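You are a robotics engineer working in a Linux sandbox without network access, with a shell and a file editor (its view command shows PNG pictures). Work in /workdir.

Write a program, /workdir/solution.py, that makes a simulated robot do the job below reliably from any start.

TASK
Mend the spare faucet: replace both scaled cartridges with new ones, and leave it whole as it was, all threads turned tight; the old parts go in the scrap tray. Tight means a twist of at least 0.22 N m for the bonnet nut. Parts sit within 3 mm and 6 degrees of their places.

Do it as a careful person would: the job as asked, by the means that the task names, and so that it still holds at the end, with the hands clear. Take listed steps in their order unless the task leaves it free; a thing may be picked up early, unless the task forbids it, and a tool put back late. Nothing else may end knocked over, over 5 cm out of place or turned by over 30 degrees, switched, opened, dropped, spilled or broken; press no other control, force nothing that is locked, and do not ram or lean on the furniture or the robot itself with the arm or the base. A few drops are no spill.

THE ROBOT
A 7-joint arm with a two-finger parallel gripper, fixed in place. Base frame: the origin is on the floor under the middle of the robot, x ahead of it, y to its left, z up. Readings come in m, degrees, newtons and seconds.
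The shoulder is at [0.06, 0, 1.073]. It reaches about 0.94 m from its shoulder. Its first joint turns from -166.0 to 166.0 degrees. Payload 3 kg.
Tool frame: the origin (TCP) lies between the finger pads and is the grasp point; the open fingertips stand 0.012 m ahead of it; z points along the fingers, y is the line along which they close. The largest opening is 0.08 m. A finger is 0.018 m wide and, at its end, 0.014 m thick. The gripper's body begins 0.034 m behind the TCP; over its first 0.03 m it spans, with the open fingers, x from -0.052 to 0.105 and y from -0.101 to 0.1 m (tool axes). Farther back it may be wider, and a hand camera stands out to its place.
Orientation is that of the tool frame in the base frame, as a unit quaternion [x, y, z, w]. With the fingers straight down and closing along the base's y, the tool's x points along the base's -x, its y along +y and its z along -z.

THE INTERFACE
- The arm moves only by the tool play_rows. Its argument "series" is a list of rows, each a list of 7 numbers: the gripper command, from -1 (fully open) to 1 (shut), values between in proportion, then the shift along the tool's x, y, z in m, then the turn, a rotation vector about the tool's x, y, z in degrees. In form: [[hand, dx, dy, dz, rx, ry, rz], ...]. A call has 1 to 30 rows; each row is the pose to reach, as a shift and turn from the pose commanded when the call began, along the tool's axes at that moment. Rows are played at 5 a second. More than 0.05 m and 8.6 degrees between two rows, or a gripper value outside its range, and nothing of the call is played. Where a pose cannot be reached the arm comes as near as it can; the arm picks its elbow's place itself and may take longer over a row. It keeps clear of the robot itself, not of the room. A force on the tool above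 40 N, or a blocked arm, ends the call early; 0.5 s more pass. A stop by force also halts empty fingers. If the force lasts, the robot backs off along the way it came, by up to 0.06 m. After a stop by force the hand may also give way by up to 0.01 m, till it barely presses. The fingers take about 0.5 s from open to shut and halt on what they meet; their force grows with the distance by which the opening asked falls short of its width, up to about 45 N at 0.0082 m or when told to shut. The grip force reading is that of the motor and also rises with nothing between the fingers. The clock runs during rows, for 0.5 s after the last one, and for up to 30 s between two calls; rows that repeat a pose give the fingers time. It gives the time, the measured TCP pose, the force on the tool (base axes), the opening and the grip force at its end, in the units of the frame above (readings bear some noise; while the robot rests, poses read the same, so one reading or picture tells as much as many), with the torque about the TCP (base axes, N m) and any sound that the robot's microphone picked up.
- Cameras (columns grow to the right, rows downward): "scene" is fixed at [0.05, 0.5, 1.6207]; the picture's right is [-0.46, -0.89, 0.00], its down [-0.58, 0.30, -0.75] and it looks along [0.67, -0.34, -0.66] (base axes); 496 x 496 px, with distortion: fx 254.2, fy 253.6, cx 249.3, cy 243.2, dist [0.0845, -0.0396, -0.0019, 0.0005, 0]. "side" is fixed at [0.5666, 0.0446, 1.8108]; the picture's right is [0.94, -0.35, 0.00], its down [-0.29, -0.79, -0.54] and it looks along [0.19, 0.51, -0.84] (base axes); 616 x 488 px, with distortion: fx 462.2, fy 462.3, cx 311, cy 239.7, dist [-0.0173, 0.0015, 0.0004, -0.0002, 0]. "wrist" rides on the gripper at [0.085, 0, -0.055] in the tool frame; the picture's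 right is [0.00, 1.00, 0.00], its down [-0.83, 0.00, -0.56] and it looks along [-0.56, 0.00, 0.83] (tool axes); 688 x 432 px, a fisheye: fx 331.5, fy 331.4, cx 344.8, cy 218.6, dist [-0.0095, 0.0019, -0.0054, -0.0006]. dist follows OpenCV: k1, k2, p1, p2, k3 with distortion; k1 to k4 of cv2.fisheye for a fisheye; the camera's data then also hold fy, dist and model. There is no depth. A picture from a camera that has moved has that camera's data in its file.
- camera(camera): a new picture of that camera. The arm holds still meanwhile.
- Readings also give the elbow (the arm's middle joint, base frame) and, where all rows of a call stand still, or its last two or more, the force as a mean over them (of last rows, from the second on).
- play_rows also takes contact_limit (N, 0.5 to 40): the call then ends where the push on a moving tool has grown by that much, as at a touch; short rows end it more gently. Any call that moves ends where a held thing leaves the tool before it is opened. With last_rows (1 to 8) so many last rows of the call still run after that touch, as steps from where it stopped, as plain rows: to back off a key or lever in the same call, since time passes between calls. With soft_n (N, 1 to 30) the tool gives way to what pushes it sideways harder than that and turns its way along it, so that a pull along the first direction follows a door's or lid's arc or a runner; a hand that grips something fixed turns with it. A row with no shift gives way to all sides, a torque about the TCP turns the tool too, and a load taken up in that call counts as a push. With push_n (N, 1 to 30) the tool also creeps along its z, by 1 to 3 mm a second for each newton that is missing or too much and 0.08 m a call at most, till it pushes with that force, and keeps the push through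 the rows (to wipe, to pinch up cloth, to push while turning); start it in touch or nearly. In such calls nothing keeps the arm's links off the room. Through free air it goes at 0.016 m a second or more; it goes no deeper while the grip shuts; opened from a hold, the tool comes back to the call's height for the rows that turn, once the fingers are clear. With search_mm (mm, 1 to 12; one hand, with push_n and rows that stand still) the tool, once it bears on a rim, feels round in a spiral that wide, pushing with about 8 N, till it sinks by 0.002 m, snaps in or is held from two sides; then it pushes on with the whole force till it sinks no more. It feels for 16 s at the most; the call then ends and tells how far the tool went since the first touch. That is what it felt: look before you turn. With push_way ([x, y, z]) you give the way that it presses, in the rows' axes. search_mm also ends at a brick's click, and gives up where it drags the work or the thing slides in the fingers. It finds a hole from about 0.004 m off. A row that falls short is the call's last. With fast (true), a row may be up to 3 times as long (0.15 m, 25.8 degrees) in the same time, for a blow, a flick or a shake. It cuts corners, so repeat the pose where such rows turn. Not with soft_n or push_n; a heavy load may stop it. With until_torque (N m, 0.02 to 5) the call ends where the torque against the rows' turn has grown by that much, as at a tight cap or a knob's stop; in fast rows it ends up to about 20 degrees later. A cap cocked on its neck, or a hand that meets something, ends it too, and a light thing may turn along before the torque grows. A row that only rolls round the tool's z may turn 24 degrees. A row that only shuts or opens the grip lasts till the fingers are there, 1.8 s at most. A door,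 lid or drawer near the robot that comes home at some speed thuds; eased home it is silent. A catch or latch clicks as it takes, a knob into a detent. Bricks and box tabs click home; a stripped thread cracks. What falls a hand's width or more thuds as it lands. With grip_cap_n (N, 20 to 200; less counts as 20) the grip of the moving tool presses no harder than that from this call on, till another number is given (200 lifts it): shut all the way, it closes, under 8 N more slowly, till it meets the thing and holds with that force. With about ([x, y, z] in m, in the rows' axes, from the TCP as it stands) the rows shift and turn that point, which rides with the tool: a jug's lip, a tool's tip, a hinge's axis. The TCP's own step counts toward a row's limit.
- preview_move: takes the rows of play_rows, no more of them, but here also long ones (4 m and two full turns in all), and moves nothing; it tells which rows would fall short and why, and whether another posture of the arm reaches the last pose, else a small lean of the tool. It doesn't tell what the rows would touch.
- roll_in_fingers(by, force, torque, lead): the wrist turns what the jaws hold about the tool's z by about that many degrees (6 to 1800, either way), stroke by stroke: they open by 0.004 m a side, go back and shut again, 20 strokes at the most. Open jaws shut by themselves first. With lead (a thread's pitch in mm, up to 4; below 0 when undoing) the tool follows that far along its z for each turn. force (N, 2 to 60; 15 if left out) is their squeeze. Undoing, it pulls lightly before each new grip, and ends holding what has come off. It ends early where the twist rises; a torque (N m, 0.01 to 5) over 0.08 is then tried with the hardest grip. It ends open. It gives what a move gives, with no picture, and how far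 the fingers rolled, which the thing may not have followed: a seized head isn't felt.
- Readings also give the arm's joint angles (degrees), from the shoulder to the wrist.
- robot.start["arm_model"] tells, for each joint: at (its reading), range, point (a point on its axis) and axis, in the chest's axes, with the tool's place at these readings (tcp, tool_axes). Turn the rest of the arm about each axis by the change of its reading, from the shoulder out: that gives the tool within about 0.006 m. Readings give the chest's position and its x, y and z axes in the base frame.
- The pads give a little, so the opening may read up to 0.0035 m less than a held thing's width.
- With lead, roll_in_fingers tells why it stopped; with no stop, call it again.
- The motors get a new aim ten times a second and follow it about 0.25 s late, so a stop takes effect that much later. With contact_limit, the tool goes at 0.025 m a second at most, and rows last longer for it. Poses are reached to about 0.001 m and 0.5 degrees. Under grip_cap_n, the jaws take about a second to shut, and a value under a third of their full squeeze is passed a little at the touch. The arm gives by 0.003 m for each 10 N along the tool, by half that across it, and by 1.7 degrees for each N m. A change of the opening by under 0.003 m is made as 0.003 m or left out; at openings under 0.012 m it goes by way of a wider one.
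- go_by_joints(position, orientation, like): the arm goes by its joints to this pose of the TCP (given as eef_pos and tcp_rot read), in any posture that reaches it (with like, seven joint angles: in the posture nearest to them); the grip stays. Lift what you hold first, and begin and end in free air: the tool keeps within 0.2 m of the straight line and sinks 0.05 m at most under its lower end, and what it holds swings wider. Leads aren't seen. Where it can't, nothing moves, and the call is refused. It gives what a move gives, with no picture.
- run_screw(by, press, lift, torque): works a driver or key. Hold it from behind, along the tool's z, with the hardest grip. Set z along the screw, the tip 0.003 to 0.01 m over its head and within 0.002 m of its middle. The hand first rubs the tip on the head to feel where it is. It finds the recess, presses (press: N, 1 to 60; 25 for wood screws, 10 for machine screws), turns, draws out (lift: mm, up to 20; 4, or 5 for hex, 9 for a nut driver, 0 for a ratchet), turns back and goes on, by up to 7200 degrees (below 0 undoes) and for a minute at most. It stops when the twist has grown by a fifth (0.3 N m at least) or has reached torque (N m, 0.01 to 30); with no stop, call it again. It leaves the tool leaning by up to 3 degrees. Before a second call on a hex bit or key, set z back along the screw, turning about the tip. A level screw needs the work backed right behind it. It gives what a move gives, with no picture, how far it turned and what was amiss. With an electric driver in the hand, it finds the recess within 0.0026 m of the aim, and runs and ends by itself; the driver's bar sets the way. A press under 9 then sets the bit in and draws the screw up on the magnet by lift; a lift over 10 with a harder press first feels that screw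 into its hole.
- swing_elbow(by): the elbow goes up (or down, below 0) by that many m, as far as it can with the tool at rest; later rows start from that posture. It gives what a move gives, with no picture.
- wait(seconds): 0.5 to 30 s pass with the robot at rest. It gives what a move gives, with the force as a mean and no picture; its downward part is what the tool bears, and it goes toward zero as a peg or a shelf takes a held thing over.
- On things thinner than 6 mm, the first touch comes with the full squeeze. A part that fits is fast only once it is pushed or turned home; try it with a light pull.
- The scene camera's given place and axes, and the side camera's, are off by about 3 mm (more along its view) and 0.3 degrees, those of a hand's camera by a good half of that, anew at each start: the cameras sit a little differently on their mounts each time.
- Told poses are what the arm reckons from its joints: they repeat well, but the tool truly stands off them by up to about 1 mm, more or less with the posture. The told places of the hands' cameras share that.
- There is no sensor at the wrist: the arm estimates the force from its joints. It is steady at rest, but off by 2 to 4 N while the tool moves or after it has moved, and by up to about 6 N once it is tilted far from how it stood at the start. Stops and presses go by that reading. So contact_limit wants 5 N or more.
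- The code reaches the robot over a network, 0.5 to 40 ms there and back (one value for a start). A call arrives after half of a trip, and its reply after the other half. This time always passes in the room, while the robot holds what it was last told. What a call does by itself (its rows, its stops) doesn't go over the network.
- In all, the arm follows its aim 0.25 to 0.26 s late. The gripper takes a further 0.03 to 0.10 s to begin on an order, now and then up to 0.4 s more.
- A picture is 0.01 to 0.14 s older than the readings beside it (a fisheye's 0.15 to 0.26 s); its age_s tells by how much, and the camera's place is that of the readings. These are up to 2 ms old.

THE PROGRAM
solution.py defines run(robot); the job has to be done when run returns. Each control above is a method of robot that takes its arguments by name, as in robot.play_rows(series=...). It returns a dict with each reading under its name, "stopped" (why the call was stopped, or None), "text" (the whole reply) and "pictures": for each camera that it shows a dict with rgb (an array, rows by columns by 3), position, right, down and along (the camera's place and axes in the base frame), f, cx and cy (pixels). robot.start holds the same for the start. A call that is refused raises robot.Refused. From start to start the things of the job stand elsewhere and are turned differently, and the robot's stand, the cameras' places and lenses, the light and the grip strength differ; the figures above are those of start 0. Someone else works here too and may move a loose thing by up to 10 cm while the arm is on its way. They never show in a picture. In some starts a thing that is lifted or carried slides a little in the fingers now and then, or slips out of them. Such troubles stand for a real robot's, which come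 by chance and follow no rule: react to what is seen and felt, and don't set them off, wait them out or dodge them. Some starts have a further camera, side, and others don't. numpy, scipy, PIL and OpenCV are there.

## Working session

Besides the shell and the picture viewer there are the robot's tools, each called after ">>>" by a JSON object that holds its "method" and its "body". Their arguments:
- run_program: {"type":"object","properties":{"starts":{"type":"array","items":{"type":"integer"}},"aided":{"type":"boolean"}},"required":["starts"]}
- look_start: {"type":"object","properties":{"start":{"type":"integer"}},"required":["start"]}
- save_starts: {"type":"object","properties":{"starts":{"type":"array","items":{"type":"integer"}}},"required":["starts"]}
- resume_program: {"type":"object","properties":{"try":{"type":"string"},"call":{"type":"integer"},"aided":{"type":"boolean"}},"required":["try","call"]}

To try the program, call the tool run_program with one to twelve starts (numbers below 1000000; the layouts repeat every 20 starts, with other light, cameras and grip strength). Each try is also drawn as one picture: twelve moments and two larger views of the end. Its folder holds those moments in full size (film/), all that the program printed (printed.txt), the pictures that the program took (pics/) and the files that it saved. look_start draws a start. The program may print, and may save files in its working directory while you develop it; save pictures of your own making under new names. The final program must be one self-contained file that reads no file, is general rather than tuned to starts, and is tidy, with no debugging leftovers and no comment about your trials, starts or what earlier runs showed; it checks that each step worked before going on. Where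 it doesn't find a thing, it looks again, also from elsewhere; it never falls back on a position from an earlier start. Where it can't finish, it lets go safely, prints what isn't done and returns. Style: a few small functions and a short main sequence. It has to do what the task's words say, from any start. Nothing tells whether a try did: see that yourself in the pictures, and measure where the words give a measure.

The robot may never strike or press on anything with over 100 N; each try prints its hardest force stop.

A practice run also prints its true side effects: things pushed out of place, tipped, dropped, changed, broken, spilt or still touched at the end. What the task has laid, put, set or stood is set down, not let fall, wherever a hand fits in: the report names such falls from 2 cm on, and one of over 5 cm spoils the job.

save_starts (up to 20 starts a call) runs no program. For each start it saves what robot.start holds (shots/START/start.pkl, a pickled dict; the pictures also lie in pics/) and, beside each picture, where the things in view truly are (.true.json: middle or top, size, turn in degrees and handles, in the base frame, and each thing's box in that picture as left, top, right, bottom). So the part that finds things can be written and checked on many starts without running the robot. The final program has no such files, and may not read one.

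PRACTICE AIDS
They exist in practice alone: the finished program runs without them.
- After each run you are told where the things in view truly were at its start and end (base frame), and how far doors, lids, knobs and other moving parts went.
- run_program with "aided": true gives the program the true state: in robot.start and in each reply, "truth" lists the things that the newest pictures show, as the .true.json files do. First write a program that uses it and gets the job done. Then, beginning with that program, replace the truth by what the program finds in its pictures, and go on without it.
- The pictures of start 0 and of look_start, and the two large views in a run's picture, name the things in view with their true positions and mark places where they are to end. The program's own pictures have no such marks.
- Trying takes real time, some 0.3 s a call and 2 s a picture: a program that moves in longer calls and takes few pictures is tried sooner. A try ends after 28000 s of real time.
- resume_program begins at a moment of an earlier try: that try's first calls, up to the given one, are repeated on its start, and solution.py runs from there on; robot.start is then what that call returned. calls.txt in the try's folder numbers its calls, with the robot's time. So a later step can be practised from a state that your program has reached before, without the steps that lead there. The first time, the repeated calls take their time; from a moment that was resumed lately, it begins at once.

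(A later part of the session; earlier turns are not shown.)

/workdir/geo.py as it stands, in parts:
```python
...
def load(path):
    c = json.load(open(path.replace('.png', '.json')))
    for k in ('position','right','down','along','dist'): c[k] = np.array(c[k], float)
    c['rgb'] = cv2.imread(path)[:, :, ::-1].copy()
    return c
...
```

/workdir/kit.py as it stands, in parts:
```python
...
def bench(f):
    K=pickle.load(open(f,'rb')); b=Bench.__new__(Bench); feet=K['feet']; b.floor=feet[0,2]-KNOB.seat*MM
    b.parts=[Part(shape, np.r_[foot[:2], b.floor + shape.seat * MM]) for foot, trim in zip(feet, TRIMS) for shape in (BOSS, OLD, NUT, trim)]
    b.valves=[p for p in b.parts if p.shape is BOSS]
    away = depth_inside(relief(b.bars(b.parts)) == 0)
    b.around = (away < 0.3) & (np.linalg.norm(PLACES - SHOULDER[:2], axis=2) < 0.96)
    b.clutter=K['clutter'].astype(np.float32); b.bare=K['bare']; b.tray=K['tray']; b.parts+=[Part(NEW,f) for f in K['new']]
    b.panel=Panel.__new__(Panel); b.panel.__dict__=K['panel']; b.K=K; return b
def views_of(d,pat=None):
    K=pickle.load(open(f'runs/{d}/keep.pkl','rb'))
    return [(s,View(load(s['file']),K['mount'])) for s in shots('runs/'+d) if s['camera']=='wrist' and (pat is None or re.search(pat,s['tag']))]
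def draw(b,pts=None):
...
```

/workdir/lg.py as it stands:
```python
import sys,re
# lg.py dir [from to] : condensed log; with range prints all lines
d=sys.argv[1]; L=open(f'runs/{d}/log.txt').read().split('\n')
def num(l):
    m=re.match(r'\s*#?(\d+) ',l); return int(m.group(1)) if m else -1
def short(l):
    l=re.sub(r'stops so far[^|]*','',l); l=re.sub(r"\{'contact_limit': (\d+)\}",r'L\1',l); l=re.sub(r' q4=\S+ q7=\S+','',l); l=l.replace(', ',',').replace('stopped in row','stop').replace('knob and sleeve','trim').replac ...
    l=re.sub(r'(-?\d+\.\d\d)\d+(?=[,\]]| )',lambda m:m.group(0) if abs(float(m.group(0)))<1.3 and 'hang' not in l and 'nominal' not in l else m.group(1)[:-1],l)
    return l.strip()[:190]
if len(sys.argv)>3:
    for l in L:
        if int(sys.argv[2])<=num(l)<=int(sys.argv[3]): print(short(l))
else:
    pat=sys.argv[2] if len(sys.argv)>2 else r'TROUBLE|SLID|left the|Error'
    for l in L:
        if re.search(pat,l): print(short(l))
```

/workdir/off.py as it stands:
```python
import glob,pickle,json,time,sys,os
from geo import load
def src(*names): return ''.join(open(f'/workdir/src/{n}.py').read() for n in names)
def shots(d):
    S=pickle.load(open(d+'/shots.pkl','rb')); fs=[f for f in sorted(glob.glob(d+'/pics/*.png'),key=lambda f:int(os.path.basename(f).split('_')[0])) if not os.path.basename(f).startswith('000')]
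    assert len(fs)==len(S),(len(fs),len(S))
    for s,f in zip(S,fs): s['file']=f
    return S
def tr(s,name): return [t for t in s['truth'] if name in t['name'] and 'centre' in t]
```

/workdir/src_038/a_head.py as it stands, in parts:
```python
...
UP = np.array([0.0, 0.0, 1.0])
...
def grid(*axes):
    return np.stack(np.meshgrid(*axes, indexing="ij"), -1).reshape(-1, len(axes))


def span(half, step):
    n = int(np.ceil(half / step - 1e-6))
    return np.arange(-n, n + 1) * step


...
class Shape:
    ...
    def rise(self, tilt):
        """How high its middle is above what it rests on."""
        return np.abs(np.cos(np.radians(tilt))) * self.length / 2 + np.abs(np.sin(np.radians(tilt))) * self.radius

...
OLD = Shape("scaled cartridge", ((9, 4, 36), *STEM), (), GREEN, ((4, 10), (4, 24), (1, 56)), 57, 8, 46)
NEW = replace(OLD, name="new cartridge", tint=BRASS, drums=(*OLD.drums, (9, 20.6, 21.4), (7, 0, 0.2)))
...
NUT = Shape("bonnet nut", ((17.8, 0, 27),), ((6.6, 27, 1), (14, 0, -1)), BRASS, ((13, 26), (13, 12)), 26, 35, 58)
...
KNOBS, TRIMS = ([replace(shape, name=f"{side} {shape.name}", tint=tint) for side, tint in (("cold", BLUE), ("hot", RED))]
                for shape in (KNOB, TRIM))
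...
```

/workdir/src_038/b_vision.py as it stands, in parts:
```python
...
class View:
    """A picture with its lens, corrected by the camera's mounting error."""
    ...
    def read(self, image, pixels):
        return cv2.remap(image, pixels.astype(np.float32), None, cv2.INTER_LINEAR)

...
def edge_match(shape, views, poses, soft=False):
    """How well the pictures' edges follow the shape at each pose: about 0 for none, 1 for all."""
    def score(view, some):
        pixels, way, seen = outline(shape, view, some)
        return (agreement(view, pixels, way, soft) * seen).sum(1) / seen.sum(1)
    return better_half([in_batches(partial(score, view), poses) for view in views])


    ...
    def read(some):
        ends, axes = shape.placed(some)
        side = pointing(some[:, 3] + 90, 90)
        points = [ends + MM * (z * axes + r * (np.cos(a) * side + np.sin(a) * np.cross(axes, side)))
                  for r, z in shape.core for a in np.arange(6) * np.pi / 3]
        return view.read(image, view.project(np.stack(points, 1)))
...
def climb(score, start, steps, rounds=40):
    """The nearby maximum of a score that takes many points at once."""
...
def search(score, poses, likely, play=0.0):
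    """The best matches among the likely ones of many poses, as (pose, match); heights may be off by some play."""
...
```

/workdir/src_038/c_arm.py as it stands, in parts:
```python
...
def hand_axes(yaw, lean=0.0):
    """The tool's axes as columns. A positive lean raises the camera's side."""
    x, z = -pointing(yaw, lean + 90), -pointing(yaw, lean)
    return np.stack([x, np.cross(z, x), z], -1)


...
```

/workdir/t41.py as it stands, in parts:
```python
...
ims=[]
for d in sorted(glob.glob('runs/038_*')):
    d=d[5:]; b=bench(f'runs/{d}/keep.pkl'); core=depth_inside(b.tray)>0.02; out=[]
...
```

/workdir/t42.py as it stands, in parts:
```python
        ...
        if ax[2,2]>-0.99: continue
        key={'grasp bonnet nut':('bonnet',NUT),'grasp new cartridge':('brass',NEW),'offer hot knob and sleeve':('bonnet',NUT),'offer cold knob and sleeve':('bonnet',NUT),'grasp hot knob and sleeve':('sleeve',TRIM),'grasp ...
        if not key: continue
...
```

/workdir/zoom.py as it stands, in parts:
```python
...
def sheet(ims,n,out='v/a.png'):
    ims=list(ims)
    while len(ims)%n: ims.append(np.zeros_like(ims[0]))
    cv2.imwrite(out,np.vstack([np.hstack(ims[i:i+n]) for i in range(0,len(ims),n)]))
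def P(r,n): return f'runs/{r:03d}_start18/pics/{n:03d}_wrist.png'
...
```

View /workdir/v/a.png

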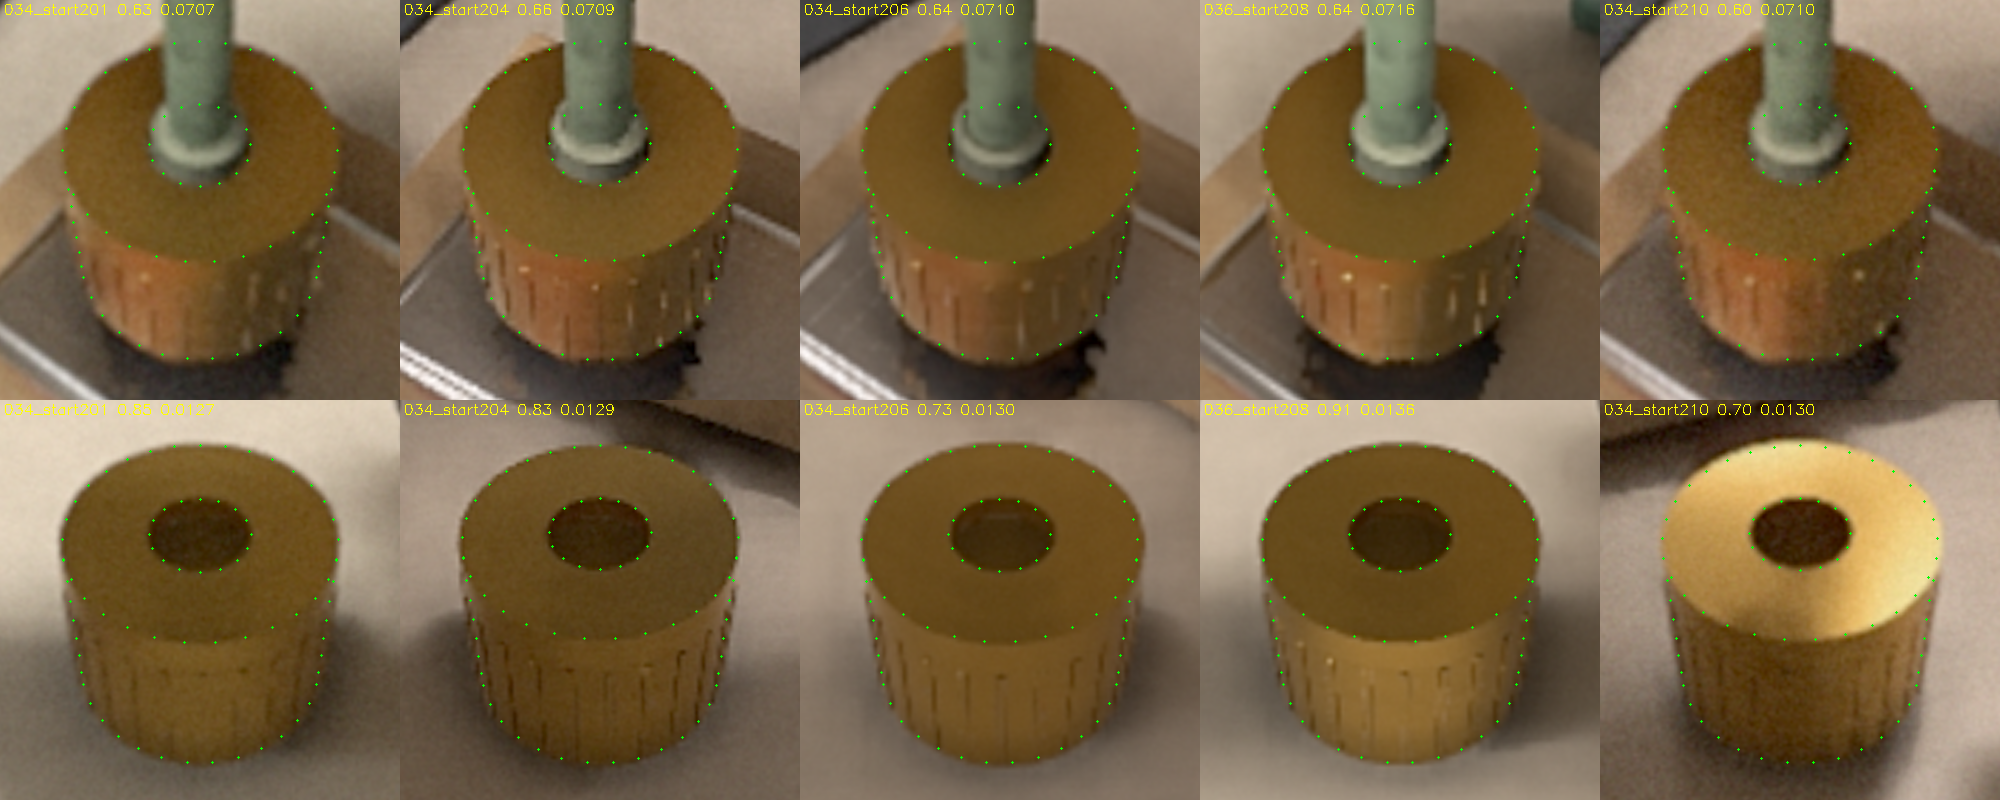

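```bash
cd /workdir; for d in runs/037_*; do n=$(basename $d); echo "== $n"; python3 lg.py $n 'DROPPED|TROUBLE|GAVE|SHIFTED|found|Error' | grep -v "slipped out" | sed -E 's/^#([0-9]+) \[[0-9]+\] /\1 /; s/(found [a-z ]*\[[^]]*\]).*/\1/; s/TROUBLE //; s/bonnet //g' | awk '/SHIFTED/&&!d{next} /DROPPED/{d=1} {print} /SHIFTED|GAVE/{d=0}' | cut -c1-100 | head -32; done; cat t37.py
```

```text
== 037_start300
111 DROPPED tray [0.6355,0.2357,1.007]
138 found scaled [0.668,0.2038,0.867,315.0,90.0,0.5087]
== 037_start301
42 DROPPED set .* sleeve [0.5709,0.4337,1.0454]
69 found hot trim [0.5798,0.4315,0.9061,0.0,0.0,0.5728]
86 SHIFTED hot trim park
132 DROPPED set [0.5799,0.4325,1.0241]
159 found nut [0.5795,0.4315,0.9247,0.0,0.0,0.5808]
== 037_start302
91 DROPPED set [0.3987,0.6094,1.0087]
118 found nut [0.3847,0.6915,0.8645,0.0,180.0,0.5769]
118 grasp nut the hand has no room at the nut
145 found nut [0.3847,0.6917,0.8645,0.0,180.0,0.5629]
145 grasp nut the hand has no room at the nut
172 found nut [0.3853,0.6902,0.866,0.0,180.0,0.5855]
172 grasp nut the hand has no room at the nut
172 GAVE UP nut park
188 DROPPED tray [0.4878,0.4586,1.0608]
215 found scaled [0.4913,0.4515,0.9075,166.5,90.0,0.3375]
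215 grasp scaled the hand has no room at the scaled
242 found scaled [0.492,0.4514,0.906,167.0,90.0,0.3609]
242 grasp scaled the hand has no room at the scaled
269 found scaled [0.4922,0.4513,0.906,166.75,90.0,0.3705]
269 grasp scaled the hand has no room at the scaled
269 GAVE UP scaled scrap
280 DROPPED offer new [0.4315,0.6089,0.9869]
307 found new [0.5125,0.563,0.89,263.25,90.0,0.1944]
326 found new [0.5192,0.583,0.8821,261.0,90.0,0.2334]
326 grasp new the hand has no room at the new
353 found new [0.5185,0.5833,0.8821,259.75,90.0,0.2339]
353 grasp new the hand has no room at the new
380 found new [0.5184,0.5829,0.8821,259.25,90.0,0.2063]
380 grasp new the hand has no room at the new
380 GAVE UP new push_on
== 037_start303
95 DROPPED set [0.4568,0.6921,0.9204]
122 found nut [0.5335,0.5825,0.8577,267.0,90.0,0.2915]
122 grasp nut the hand has no room at the nut
149 found nut [0.5328,0.584,0.86,273.75,90.0,0.2598]
149 grasp nut the hand has no room at the nut
176 found nut [0.5313,0.5804,0.86,272.75,90.0,0.2893]
176 grasp nut the hand has no room at the nut
176 GAVE UP nut park
190 DROPPED tray [0.4926,0.4241,1.0604]
217 found scaled [0.5877,0.427,0.8634,93.0,90.0,0.2505]
217 grasp scaled the hand has no room at the scaled
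244 found scaled [0.5889,0.4266,0.86,92.25,90.0,0.1921]
267 found scaled [0.588,0.4268,0.863,93.0,90.0,0.2371]
267 grasp scaled the hand has no room at the scaled
294 found scaled [0.5877,0.427,0.863,93.0,90.0,0.2366]
294 grasp scaled the hand has no room at the scaled
294 GAVE UP scaled scrap
321 grasp nut the hand has no room at the nut
348 found nut [0.5316,0.5797,0.86,266.25,90.0,0.3082]
348 grasp nut the hand has no room at the nut
375 found nut [0.5313,0.5795,0.86,266.5,90.0,0.3147]
375 grasp nut the hand has no room at the nut
402 found nut [0.5326,0.5797,0.86,272.25,90.0,0.3061]
402 grasp nut the hand has no room at the nut
402 GAVE UP nut screw_on
== 037_start304
== 037_start305
43 DROPPED set .* sleeve [0.4201,0.4902,1.0189]
70 found hot trim
== 037_start306
89 DROPPED set [0.6641,0.5179,0.9458]
117 found nut [0.6412,0.4722,0.8615,103.5,90.0,0.4349]
== 037_start307
93 DROPPED set [0.5636,0.4822,0.9199]
120 found nut [0.6038,0.5358,0.8656,0.0,180.0,0.4295]
120 grasp nut the hand has no room at the nut
147 found nut [0.6036,0.5353,0.866,0.0,180.0,0.4369]
147 grasp nut the hand has no room at the nut
174 found nut [0.6034,0.5354,0.866,0.0,180.0,0.4304]
174 grasp nut the hand has no room at the nut
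174 GAVE UP nut park
191 DROPPED tray [0.6295,0.0852,1.0061]
218 found scaled [0.6645,0.0838,0.8735,353.25,90.0,0.4475]
263 grasp scaled the fingers did not get down to the scaled
290 found scaled [0.7147,0.2586,0.86,-64.2,90.0,0.4223]
349 grasp scaled the fingers did not get down to the scaled
376 found scaled [0.7225,0.2527,0.8622,235.5,90.0,0.4154]
467 lift scaled the scaled does not come upright
467 GAVE UP scaled scrap
494 grasp nut the hand has no room at the nut
521 found nut [0.6033,0.5351,0.866,0.0,180.0,0.4493]
521 grasp nut the hand has no room at the nut
548 found nut [0.6033,0.535,0.866,0.0,180.0,0.4478]
548 grasp nut the hand has no room at the nut
575 found nut [0.6035,0.5353,0.866,0.0,180.0,0.4169]
575 grasp nut the hand has no room at the nut
575 GAVE UP nut screw_on
== 037_start308
43 DROPPED set .* sleeve [0.5794,0.4955,1.0336]
70 found hot trim
== 037_start309
42 DROPPED set .* sleeve [0.4648,0.4399,1.0315]
69 found hot trim
== 037_start310
42 DROPPED set .* sleeve [0.5183,0.6315,0.9401]
45 set hot trim the hand was held up on its way
48 set hot trim the hand was held up on its way
51 set hot trim the hand was held up on its way
51 GAVE UP hot trim park
119 DROPPED tray [0.5974,0.5388,1.061]
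146 found scaled [0.5968,0.54,0.9232,0.0,0.0,0.4105]
172 SHIFTED scaled scrap
182 DROPPED offer new [0.5975,0.5392,1.0143]
209 found new [0.5981,0.5388,0.923,0.0,0.0,0.3552]
257 SHIFTED new push_on
268 DROPPED offer [0.5986,0.5389,1.0279]
295 found nut [0.683,0.47,0.8616,0.0,0.0,0.8511]
357 SHIFTED nut screw_on
360 grasp hot trim the hot trim is not where it was
387 found hot trim [0.4988,0.585,0.8601,0.0,0.0,0.5422]
423 offer hot trim the hot trim does not go on
454 found hot trim [0.5122,0.6196,0.8601,-30.1,0.0,0.5891]
489 offer hot trim the hot trim does not go on
520 found hot trim [0.5123,0.6138,0.8601,-30.1,0.0,0.5938]
556 offer hot trim the hot trim does not go on
556 GAVE UP hot trim push_on
== 037_start311
42 DROPPED set .* sleeve [0.5097,0.3634,1.0449]
69 found hot trim [0.5185,0.374,0.8583,0.0,0.0,0.599]
86 SHIFTED hot trim park
129 DROPPED set [0.6142,0.5373,1.0247]
156 found nut [0.6282,0.5171,0.9248,0.0,0.0,0.6869]
217 SHIFTED nut park
232 DROPPED tray [0.6124,0.4358,1.0618]
259 found scaled [0.6962,0.3638,0.8613,285.75,90.0,0.1817]
278 found scaled [0.6957,0.3633,0.8621,285.0,90.0,0.1882]
278 recover the scaled is nowhere to be seen
305 found scaled [0.6962,0.364,0.8606,286.5,90.0,0.1687]
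324 found scaled [0.6955,0.3633,0.8621,285.0,90.0,0.1839]
324 recover the scaled is nowhere to be seen
351 found scaled [0.696,0.3638,0.8609,285.75,90.0,0.1935]
370 found scaled [0.6957,0.3633,0.8621,284.25,90.0,0.2164]
370 grasp scaled the hand has no room at the scaled
370 GAVE UP scaled scrap
402 set new the new does not get down to the counter
424 set new the new does not get down to the counter
445 set new the new does not get down to the counter
466 set new the new does not get down to the counter
466 GAVE UP new push_on
from kit import *
# picture of each dropped part, from two stations
ims=[]
for d in sys.argv[1:]:
    SV=views_of(d); L=open(f'runs/{d}/log.txt').read().split('\n')
    for l in L:
        if 'DROPPED' in l or ('left the tool' in l and 'stop' in l):
            n=int(re.search(r'#?(\d+)',l)[1]); R=[(s,v) for s,v in SV if s['call']>n and s['tag']=='recover'][:12]
            names=['bonnet'] if 'bonnet' in l else ['scaled'] if re.search('tray|scaled',l) else ['brass'] if 'new' in l else ['sleeve','hot knob' if 'cold' not in l else 'cold knob']
            at=np.array(R[0][0]['at']); at=np.array(json.loads(re.search(r'\[[^\]]*,[^\]]*,[^\]]*\]',l)[0]))
            for name in names:
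                T=[t for s,v in R for t in tr(s,name)]
                if not T: print(d,n,name,'not seen'); continue
                t=min(T,key=lambda t:np.linalg.norm(np.array(t['centre'])[:2]-at[:2])-(t['tilt']>5)); c=np.array(t['centre']); print(d,n,name,c,'tilt',t['tilt'],'yaw',t['yaw'],'dropped at',at)
                best=sorted([v for s,v in R if past_the_hand(v,c)],key=lambda v:np.hypot(*(v.eye-c)[:2]))
                ims+=[zoom(v,c,half=.075,size=310,txt=f'{d[-3:]} {n} {name} t{t["tilt"]}') for v in (best[0],best[min(3,len(best)-1)])]
sheet(ims,6)
```

```bash
cd /workdir; ls runs/037_start30[0-9]/shots.pkl runs/037_start31*/shots.pkl 2>/dev/null | tr '\n' ' '; python3 t37.py 037_start302 037_start303 037_start307 037_start311 2>&1 | cut -c1-160
```

```text
runs/037_start302/shots.pkl runs/037_start303/shots.pkl runs/037_start307/shots.pkl runs/037_start310/shots.pkl runs/037_start311/shots.pkl 037_start302 91 bonnet [0.385 0.694 0.873] tilt 180 yaw 77.0 dropped at [0.399 0.609 1.009]
037_start302 188 scaled [0.489 0.452 0.915] tilt 89 yaw -103.0 dropped at [0.488 0.459 1.061]
037_start302 280 brass [0.426 0.608 0.884] tilt 59 yaw 71.0 dropped at [0.431 0.609 0.987]
037_start303 95 bonnet [-0.381  0.984  0.018] tilt 90 yaw 108.0 dropped at [0.457 0.692 0.92 ]
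037_start303 190 scaled [0.588 0.428 0.869] tilt 90 yaw 3.0 dropped at [0.493 0.424 1.06 ]
037_start307 93 bonnet [0.605 0.535 0.876] tilt 170 yaw -21.0 dropped at [0.564 0.482 0.92 ]
037_start307 191 scaled [0.667 0.084 0.88 ] tilt 76 yaw -92.0 dropped at [0.629 0.085 1.006]
037_start311 42 sleeve [0.519 0.376 0.882] tilt 0 yaw -93.0 dropped at [0.51  0.363 1.045]
037_start311 42 hot knob [0.518 0.374 0.921] tilt 0 yaw -94.0 dropped at [0.51  0.363 1.045]
037_start311 129 bonnet [0.628 0.518 0.937] tilt 0 yaw -39.0 dropped at [0.614 0.537 1.025]
037_start311 232 scaled [0.696 0.362 0.869] tilt 90 yaw -165.0 dropped at [0.612 0.436 1.062]
```

View /workdir/v/a.png

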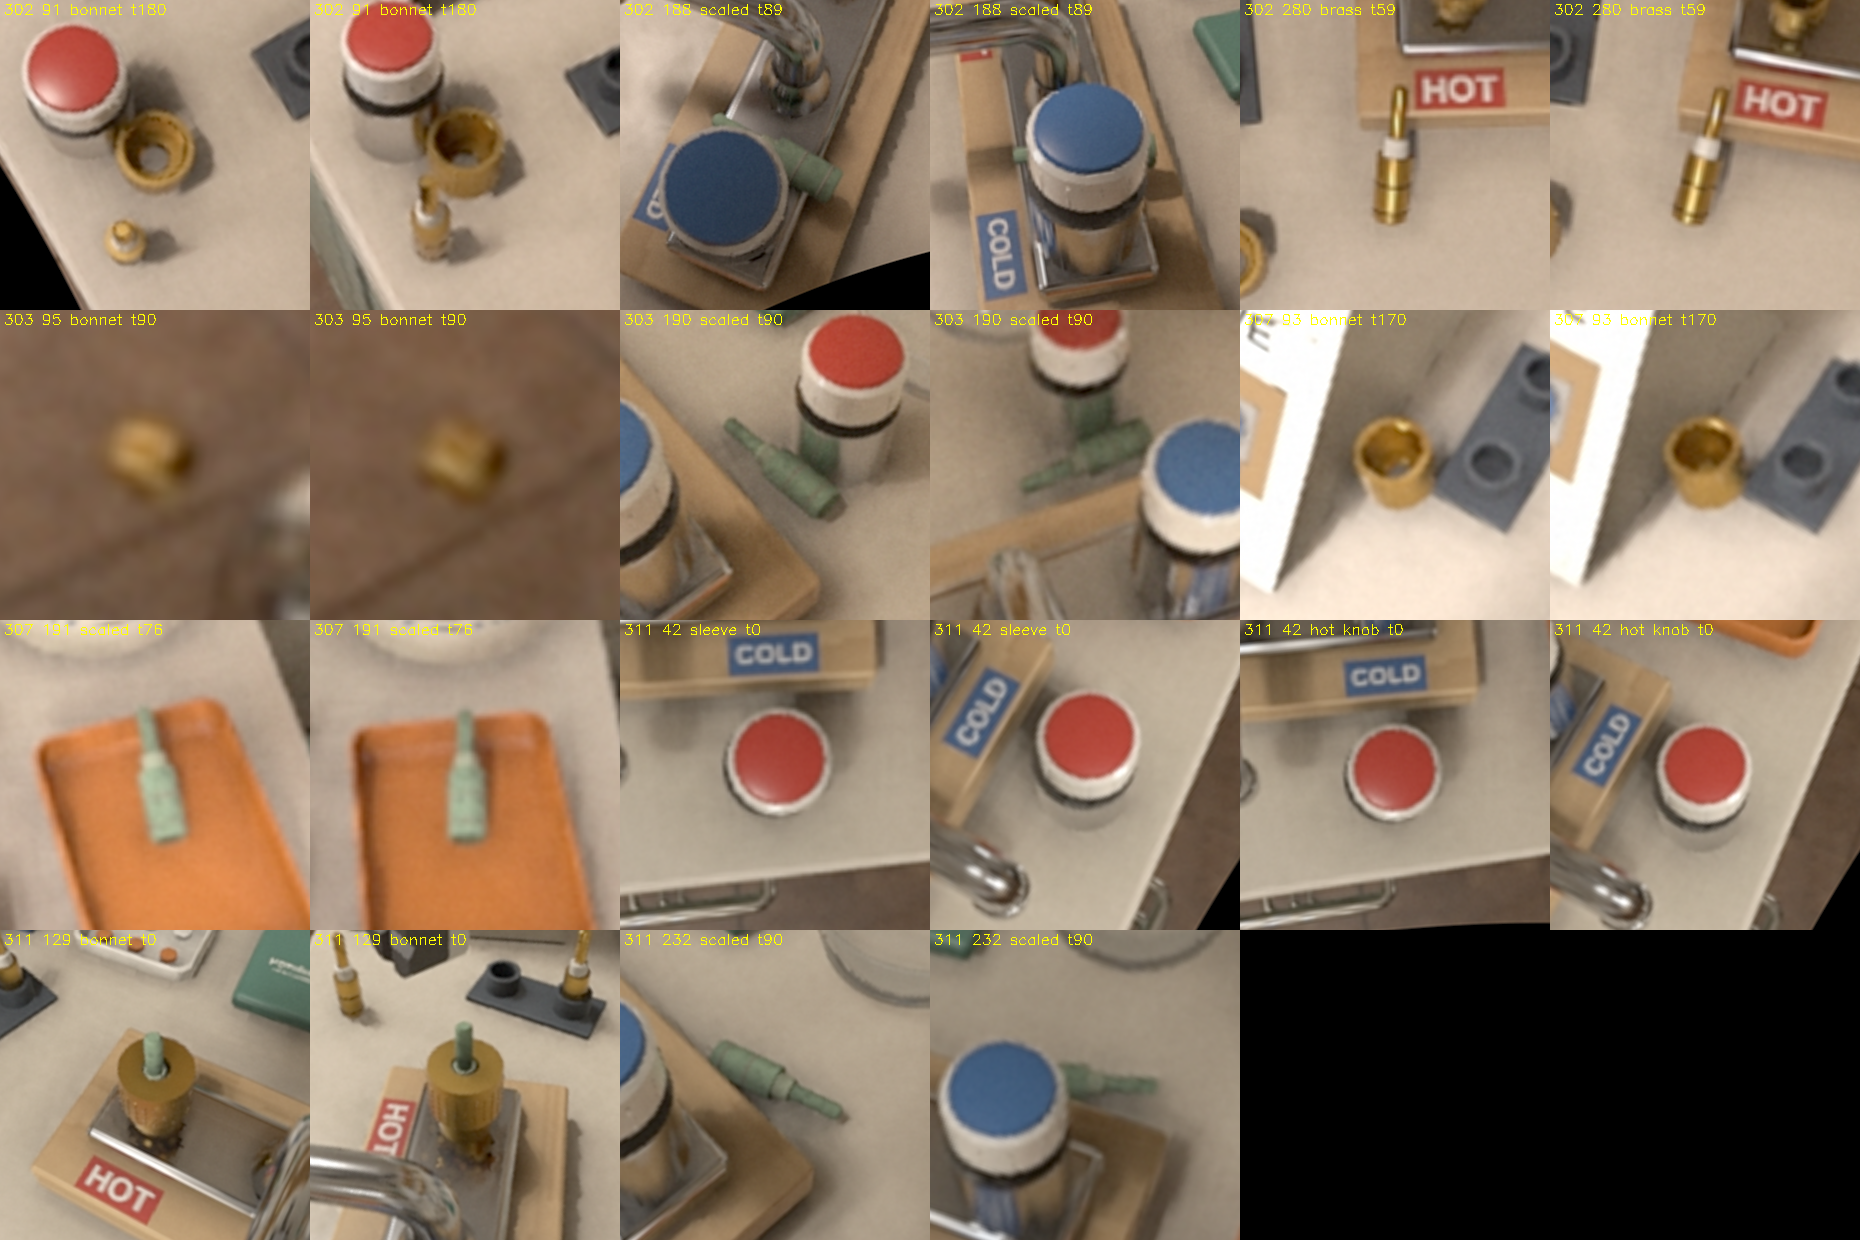

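```bash
cd /workdir; cat > t44.py <<'EOF'
from kit import *
ims=[]
B={'400':(.812,.372),'402':(.662,.422),'409':(.712,.272),'414':(.762,.372),'415':(.762,.272),'419':(.712,.422)}
for n,c in B.items():
    b=bench(f'runs/038_start{n}/keep.pkl'); a=np.linspace(0,6.28,40); pts=np.array(c)+0.06*np.c_[np.cos(a),np.sin(a)]
    ims.append(cv2.putText(draw(b,pts).copy(),n,(3,14),0,.5,(0,255,255),1))
sheet(ims,3)
import json,glob
for t in shots('runs/036_start208')[3]['truth']:
    if 'centre' in t: print(t['name'],t['centre'],t.get('size'))
EOF
python3 t44.py | head -30
```

```text
spare faucet [0.498, 0.506, 0.919] [0.25, 0.169, 0.118]
brass cartridge [0.469, 0.694, 0.894] [0.018, 0.018, 0.068]
trim sleeve [0.549, 0.569, 0.928] [0.048, 0.048, 0.044]
brass cartridge [0.421, 0.735, 0.894] [0.018, 0.018, 0.068]
trim sleeve [0.504, 0.426, 0.928] [0.048, 0.048, 0.044]
hot knob [0.549, 0.569, 0.968] [0.044, 0.044, 0.034]
cold knob [0.504, 0.426, 0.968] [0.044, 0.044, 0.034]
scrap tray [0.529, 0.273, 0.872] [0.1, 0.15, 0.024]
glass blending bowl [0.712, 0.422, 0.885] [0.116, 0.116, 0.051]
cartridge holder [0.555, 0.695, 0.871] [0.044, 0.1, 0.022]
```

View /workdir/v/a.png

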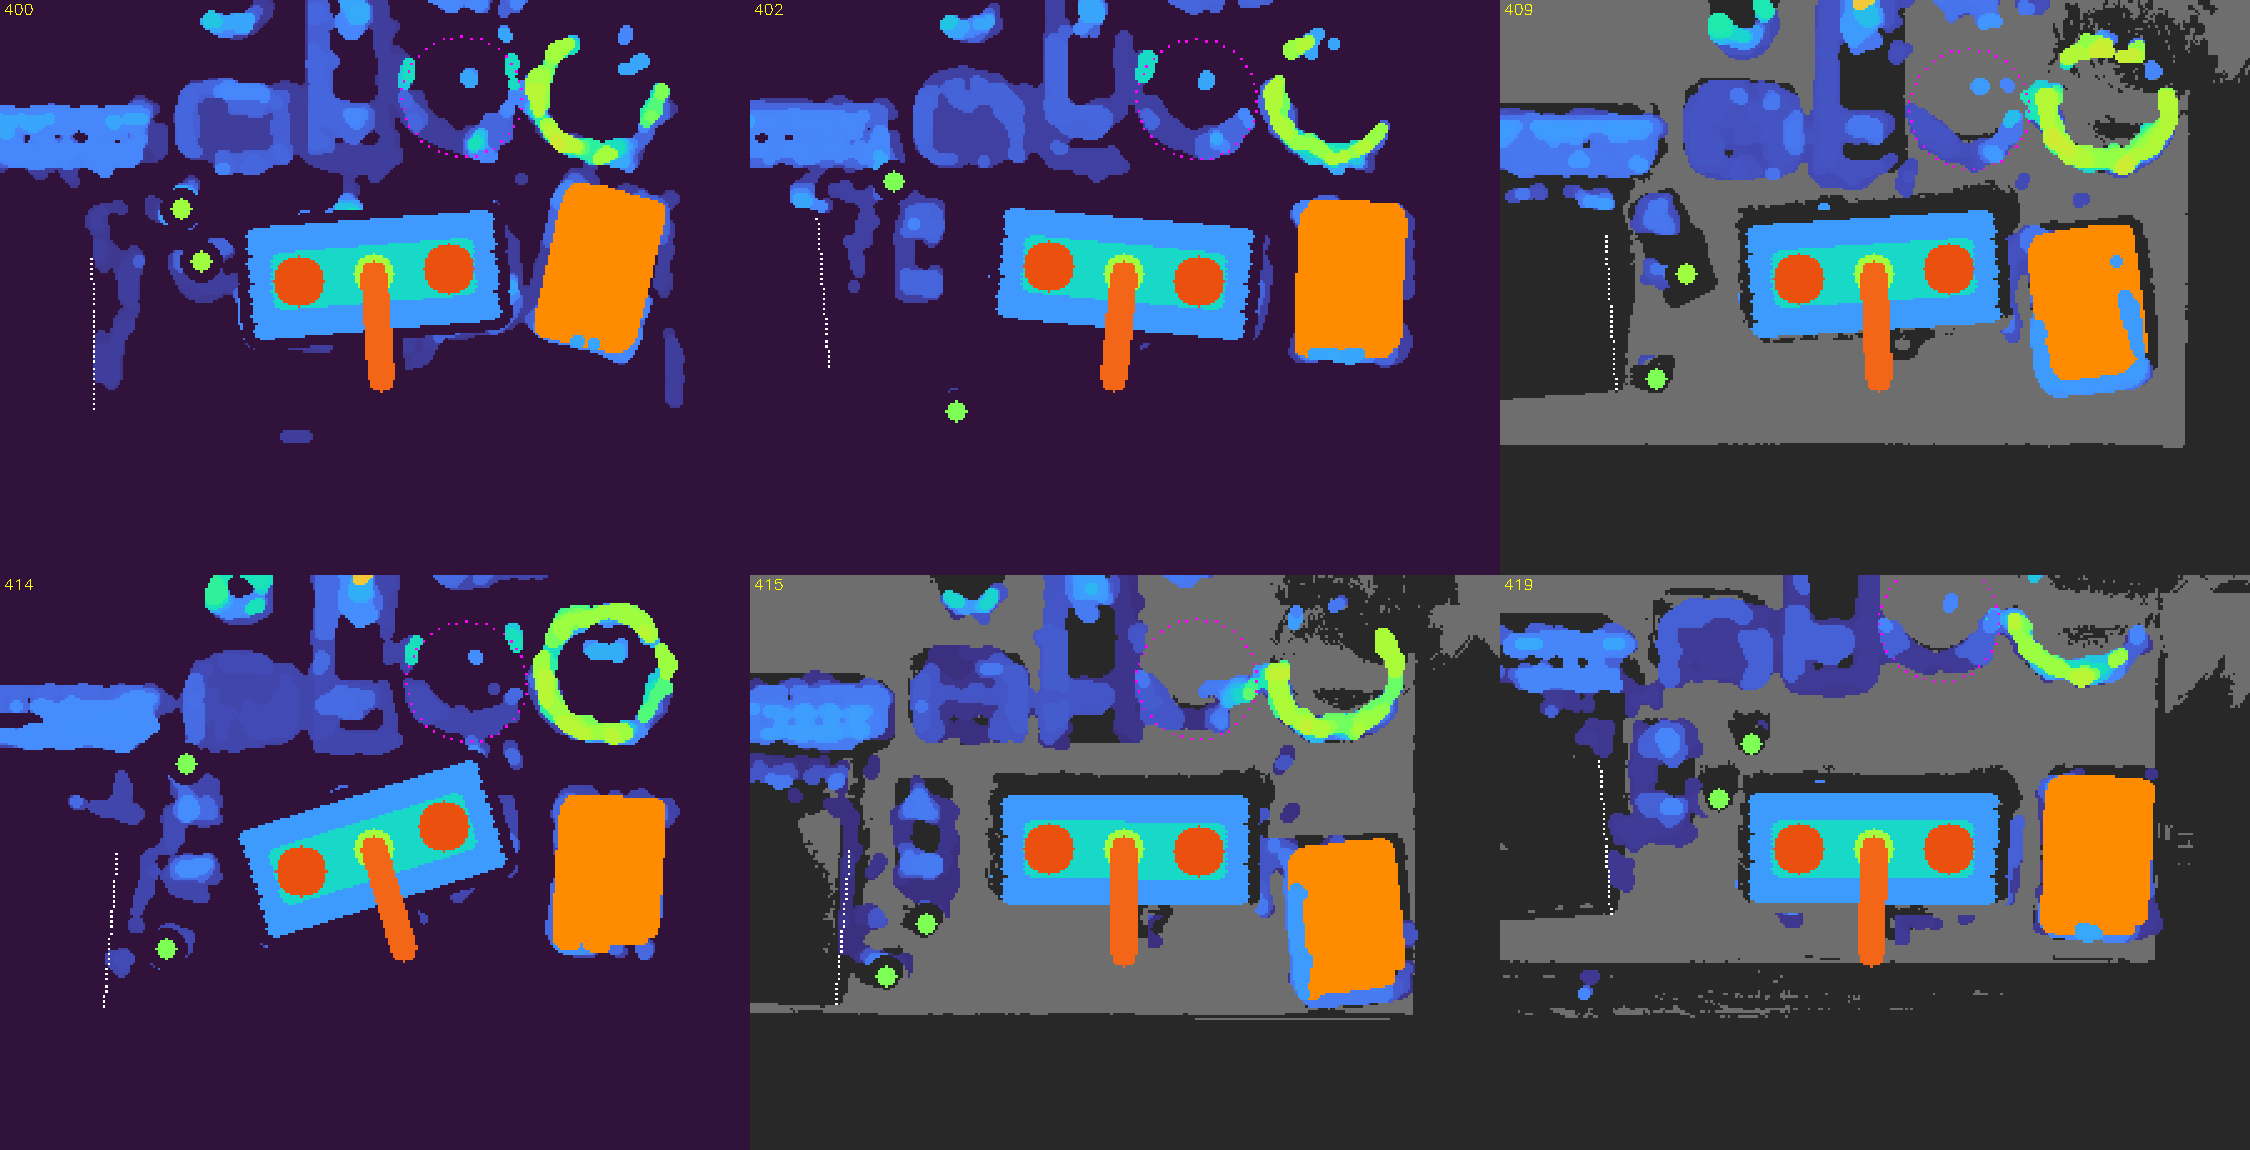

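```bash
cd /workdir; for n in 409 417; do python3 lg.py 038_start$n ' screw n=' | sed -E 's/.*p=\[[^,]*,[^,]*,([^]]*)\].*F=(\[[^]]*\]).*/\1/' | head -30 | tr '\n' ' '; echo; done; python3 lg.py 037_start310 42 51 | cut -c1-200; cat > t45.py <<'EOF'
from kit import *
import glob,collections
from multiprocessing import Pool
SH={'hot knob and sleeve':TRIMS[1],'cold knob and sleeve':TRIMS[0],'bonnet nut':NUT,'scaled cartridge':OLD,'new cartridge':NEW}
def job(d):
    cv2.setNumThreads(1); out=[]
    L=open(f'runs/{d}/log.txt').read().split('\n'); S={s['call']:s for s in shots('runs/'+d)}; K=pickle.load(open(f'runs/{d}/keep.pkl','rb'))
    for l,l2 in zip(L,L[1:]):
        m=re.search(r'#(\d+) \S+ nominal (\[.*?\]) (\S+)',l); m2=re.search(r'hang (.*?) (\[.*?\]) (\S+)',l2)
        if not m or not m2: continue
        s=S[int(m[1])]; mid=np.array(json.loads(m[2]))/1000; lean0=float(m[3]); shape=SH[m2[1]]; v=View(load(s['file']),K['mount'])
        ax=Rotation.from_quat(s['rot']).as_matrix(); hand=np.r_[s['at'],np.degrees(np.arctan2(-ax[0,1],ax[1,1])),np.degrees(np.arctan2(ax[2,0],-ax[2,2]))]
        def score(slips):
            tilts=hand[4]-lean0-slips[:,2:]
            middles=hand_axes(hand[3],hand[4]-slips[:,2])@mid+slips[:,:2]@hand_axes(hand[3]).T[1:]
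            return edge_match(shape,[v],np.c_[hand[:3]+middles-shape.rise(tilts)*UP,np.full(len(slips),hand[3]),tilts])
        slips=grid([0.],np.arange(-0.003,0.016,0.001),span(21,3))
        slip,match=climb(score,slips[(score(slips)-np.abs(slips)@[0,8,0.008]).argmax()],[.0005,.0005,1],2)
        e=re.search(r'ERR (\[.*?\]) tilt (\d+)',l)
        out.append((d,int(m[1]),shape.name[-9:],round(lean0),np.round(slip*[1000,1000,1],1),round(float(match),2),m2[2],m2[3],e[0] if e else ''))
    return out
with Pool(2) as P: R=sum(P.map(job,[d[5:] for d in sorted(glob.glob('runs/038_*')+glob.glob('runs/036_*'))]),[])
G=collections.defaultdict(list)
for r in R:
    G[r[2]].append(np.r_[r[4],r[5]])
    if abs(r[4][1])>1.6 or abs(r[4][2])>3.5 or r[5]<0.3: print(*r)
for k,g in G.items(): print(k,len(g),np.median(g,0),np.std(g,0))
EOF
python3 t45.py | cut -c1-170
```

```text
0.9495 0.9496 0.9492 0.9493 0.9489 0.9488 0.9484 0.948 0.9476 0.9477 0.9476 0.9482 0.9476 0.9474 0.947 0.9468 0.9463 0.9466 0.9461 0.9458 0.9456 0.946 0.9454 0.9451 0.9447 0.9447 0.9444 0.9443 0.9441 0.9441 
0.9494 0.9493 0.9489 0.9492 0.9487 0.9483 0.9479 0.9481 0.9476 0.9478 0.9475 0.9479 0.9474 0.9473 0.9466 0.9462 0.9459 0.946 0.9456 0.9459 0.9456 0.9452 0.9447 0.9452 0.9447 0.9447 0.9443 0.9446 0.9442 0.9435 
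42 [95.4] set hot trim n=26  p=[0.5183,0.6315,0.9401] yaw=105.0 lean=0.1 F=[-0.7,0.1,-2.8] Mz=0.08 w=0.0425 gf=37.0
#42 [95] DROPPED set .* sleeve [0.5183,0.6315,0.9401]
#42 [95] TROUBLE set hot trim the part slipped out of the fingers
#42 [95] spot hot trim [0.5175,0.6325,0.8601,104.9,-0.044] room 5 t0
43 [96.3] set hot trim n=2  p=[0.5177,0.6335,0.9404] yaw=105.0 lean=-0.0 F=[1.4,-0.2,-1.9] Mz=0.01 w=0.0425 gf=37.0
#44 [96] nominal [0.0,0.0,9.2] -0.0 ERR [-1.3,5.4,31.8] t21
#44 [96] hang hot trim [-2.1,0.5,11.3,18.1] 0.2 0.1467
45 [99.3] set hot trim n=2 L12 p=[0.5175,0.6332,0.9402] yaw=104.7 lean=-0.3 F=[-1.0,-2.4,-1.9] Mz=0.14 w=0.0425 gf=37.4 stop 2: TOUCH
#45 [99] TROUBLE set hot trim the hand was held up on its way
#45 [99] spot hot trim [0.5175,0.6325,0.8601,104.7,-0.044] room 5 t0
46 [109.0] set hot trim n=2  p=[0.5175,0.6331,0.9402] yaw=104.8 lean=0.1 F=[-0.6,-2.3,-1.7] Mz=0.03 w=0.0425 gf=36.8
#47 [109] nominal [0.0,0.0,9.2] -0.0 ERR [-1.5,6.0,31.6] t21
#47 [109] hang hot trim [-3.25,-0.0,11.9,18.3] 0.2 0.1496
48 [112.9] set hot trim n=2 L12 p=[0.5174,0.6332,0.9401] yaw=104.7 lean=-0.1 F=[-0.7,-3.1,0.2] Mz=-0.03 w=0.0425 gf=37.2 stop 2: TOUCH
#48 [113] TROUBLE set hot trim the hand was held up on its way
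#48 [113] spot hot trim [0.5175,0.6325,0.8601,104.7,-0.044] room 5 t0
49 [119.7] set hot trim n=2  p=[0.5175,0.6332,0.9401] yaw=104.7 lean=-0.1 F=[-0.3,-2.8,-0.6] Mz=-0.04 w=0.0425 gf=36.5
#50 [120] nominal [0.0,0.0,9.2] -0.0 ERR [-0.5,6.1,31.5] t21
#50 [120] hang hot trim [-5.6,0.0,14.8,23.25] 0.3 0.1319
#50 [120] SLID
51 [125.4] set hot trim n=5 L12 p=[0.4959,0.6013,0.9351] yaw=104.6 lean=23.1 F=[-0.6,-3.4,0.0] Mz=0.04 w=0.0425 gf=36.9 stop 5: TOUCH
#51 [125] TROUBLE set hot trim the hand was held up on its way
#51 [125] GAVE UP hot trim park
#51 [125] stroke 30.1 75
#51 [125] grip bonnet nut [0.5969,0.5397,0.9441,30.1,0.0] 2 part [0.5969,0.5397,0.9181,0.0,0.0]
038_start400 248 nd sleeve 0 [1.8 0.1 0.6] 0.29 [-1.625, 0.25, 13.5625, 14.75] 0.272 
038_start411 90 onnet nut 0 [ 0.7 -1.8  0.6] 0.88 [0.875, 0.6875, -2.375, 0.5] 0.9469 
038_start411 93 onnet nut 0 [ 0.8 -1.9  0.4] 0.94 [0.1875, 0.75, -2.0625, 0.375] 0.9406 
038_start411 147 cartridge 0 [0.9 0.1 3.9] 0.45 [-2.25, 0.875, 1.5, -0.5] 0.4965 
038_start411 437 nd sleeve 0 [ 0.4 -0.1  1.1] 0.24 [-6.9375, 0.75, 19.4375, 12.375] 0.3203 
038_start411 440 nd sleeve 0 [0.5 0.6 0.8] 0.29 [0.0, 0.5, 0.5625, 0.75] 0.2854 
038_start412 44 nd sleeve 0 [-0.1 -2.  -0.1] 0.25 [-1.125, 0.1875, 0.9375, 0.375] 0.3786 
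038_start414 176 onnet nut 0 [-0.5 -2.1  1.1] 0.68 [1.6875, -0.5625, -3.1875, 0.375] 0.8412 
038_start414 179 onnet nut 0 [-0.1 -2.   1.4] 0.76 [2.0, -0.25, -3.3125, 0.375] 1.0649 
038_start415 254 nd sleeve 0 [-1.2  0.1 -0.1] 0.29 [-3.5, 0.1875, 9.1875, -14.375] 0.288 
038_start418 163 onnet nut 0 [0.4 2.8 1.2] 0.74 [1.9375, 0.5, 1.4375, 0.25] 0.9664 
038_start418 171 onnet nut 0 [0.5 2.9 3.1] 0.74 [1.75, 0.4375, 1.6875, 2.25] 0.9153 
038_start418 179 onnet nut 0 [0.6 2.9 3.8] 0.73 [1.9375, 0.5, 1.625, 3.0] 0.9208 
038_start418 187 onnet nut 0 [0.3 2.8 2.9] 0.78 [1.625, 0.4375, 1.625, 2.125] 0.8967 
038_start418 197 onnet nut 0 [0.2 2.6 1.8] 0.72 [1.8125, 0.3125, 1.3125, 1.0] 0.9618 
038_start418 251 onnet nut 0 [0.6 1.9 3.9] 0.79 [1.8125, 0.4375, 0.625, 2.875] 0.9501 
038_start418 261 onnet nut 0 [ 0.2  6.4 13.8] 0.47 [3.125, -0.3125, 4.125, 11.625] 0.5752 
038_start419 293 onnet nut 0 [ 0.1 -0.1 -3.6] 0.62 [2.0, 0.125, -0.875, 0.625] 1.0413 
nd sleeve 106 [0.1  0.4  0.6  0.43] [0.43  0.505 0.51  0.072]
onnet nut 119 [ 0.3  -0.6   1.    0.79] [0.355 1.081 1.447 0.121]
cartridge 145 [ 0.4   0.1  -0.1   0.58] [0.365 0.436 0.873 0.088]
```

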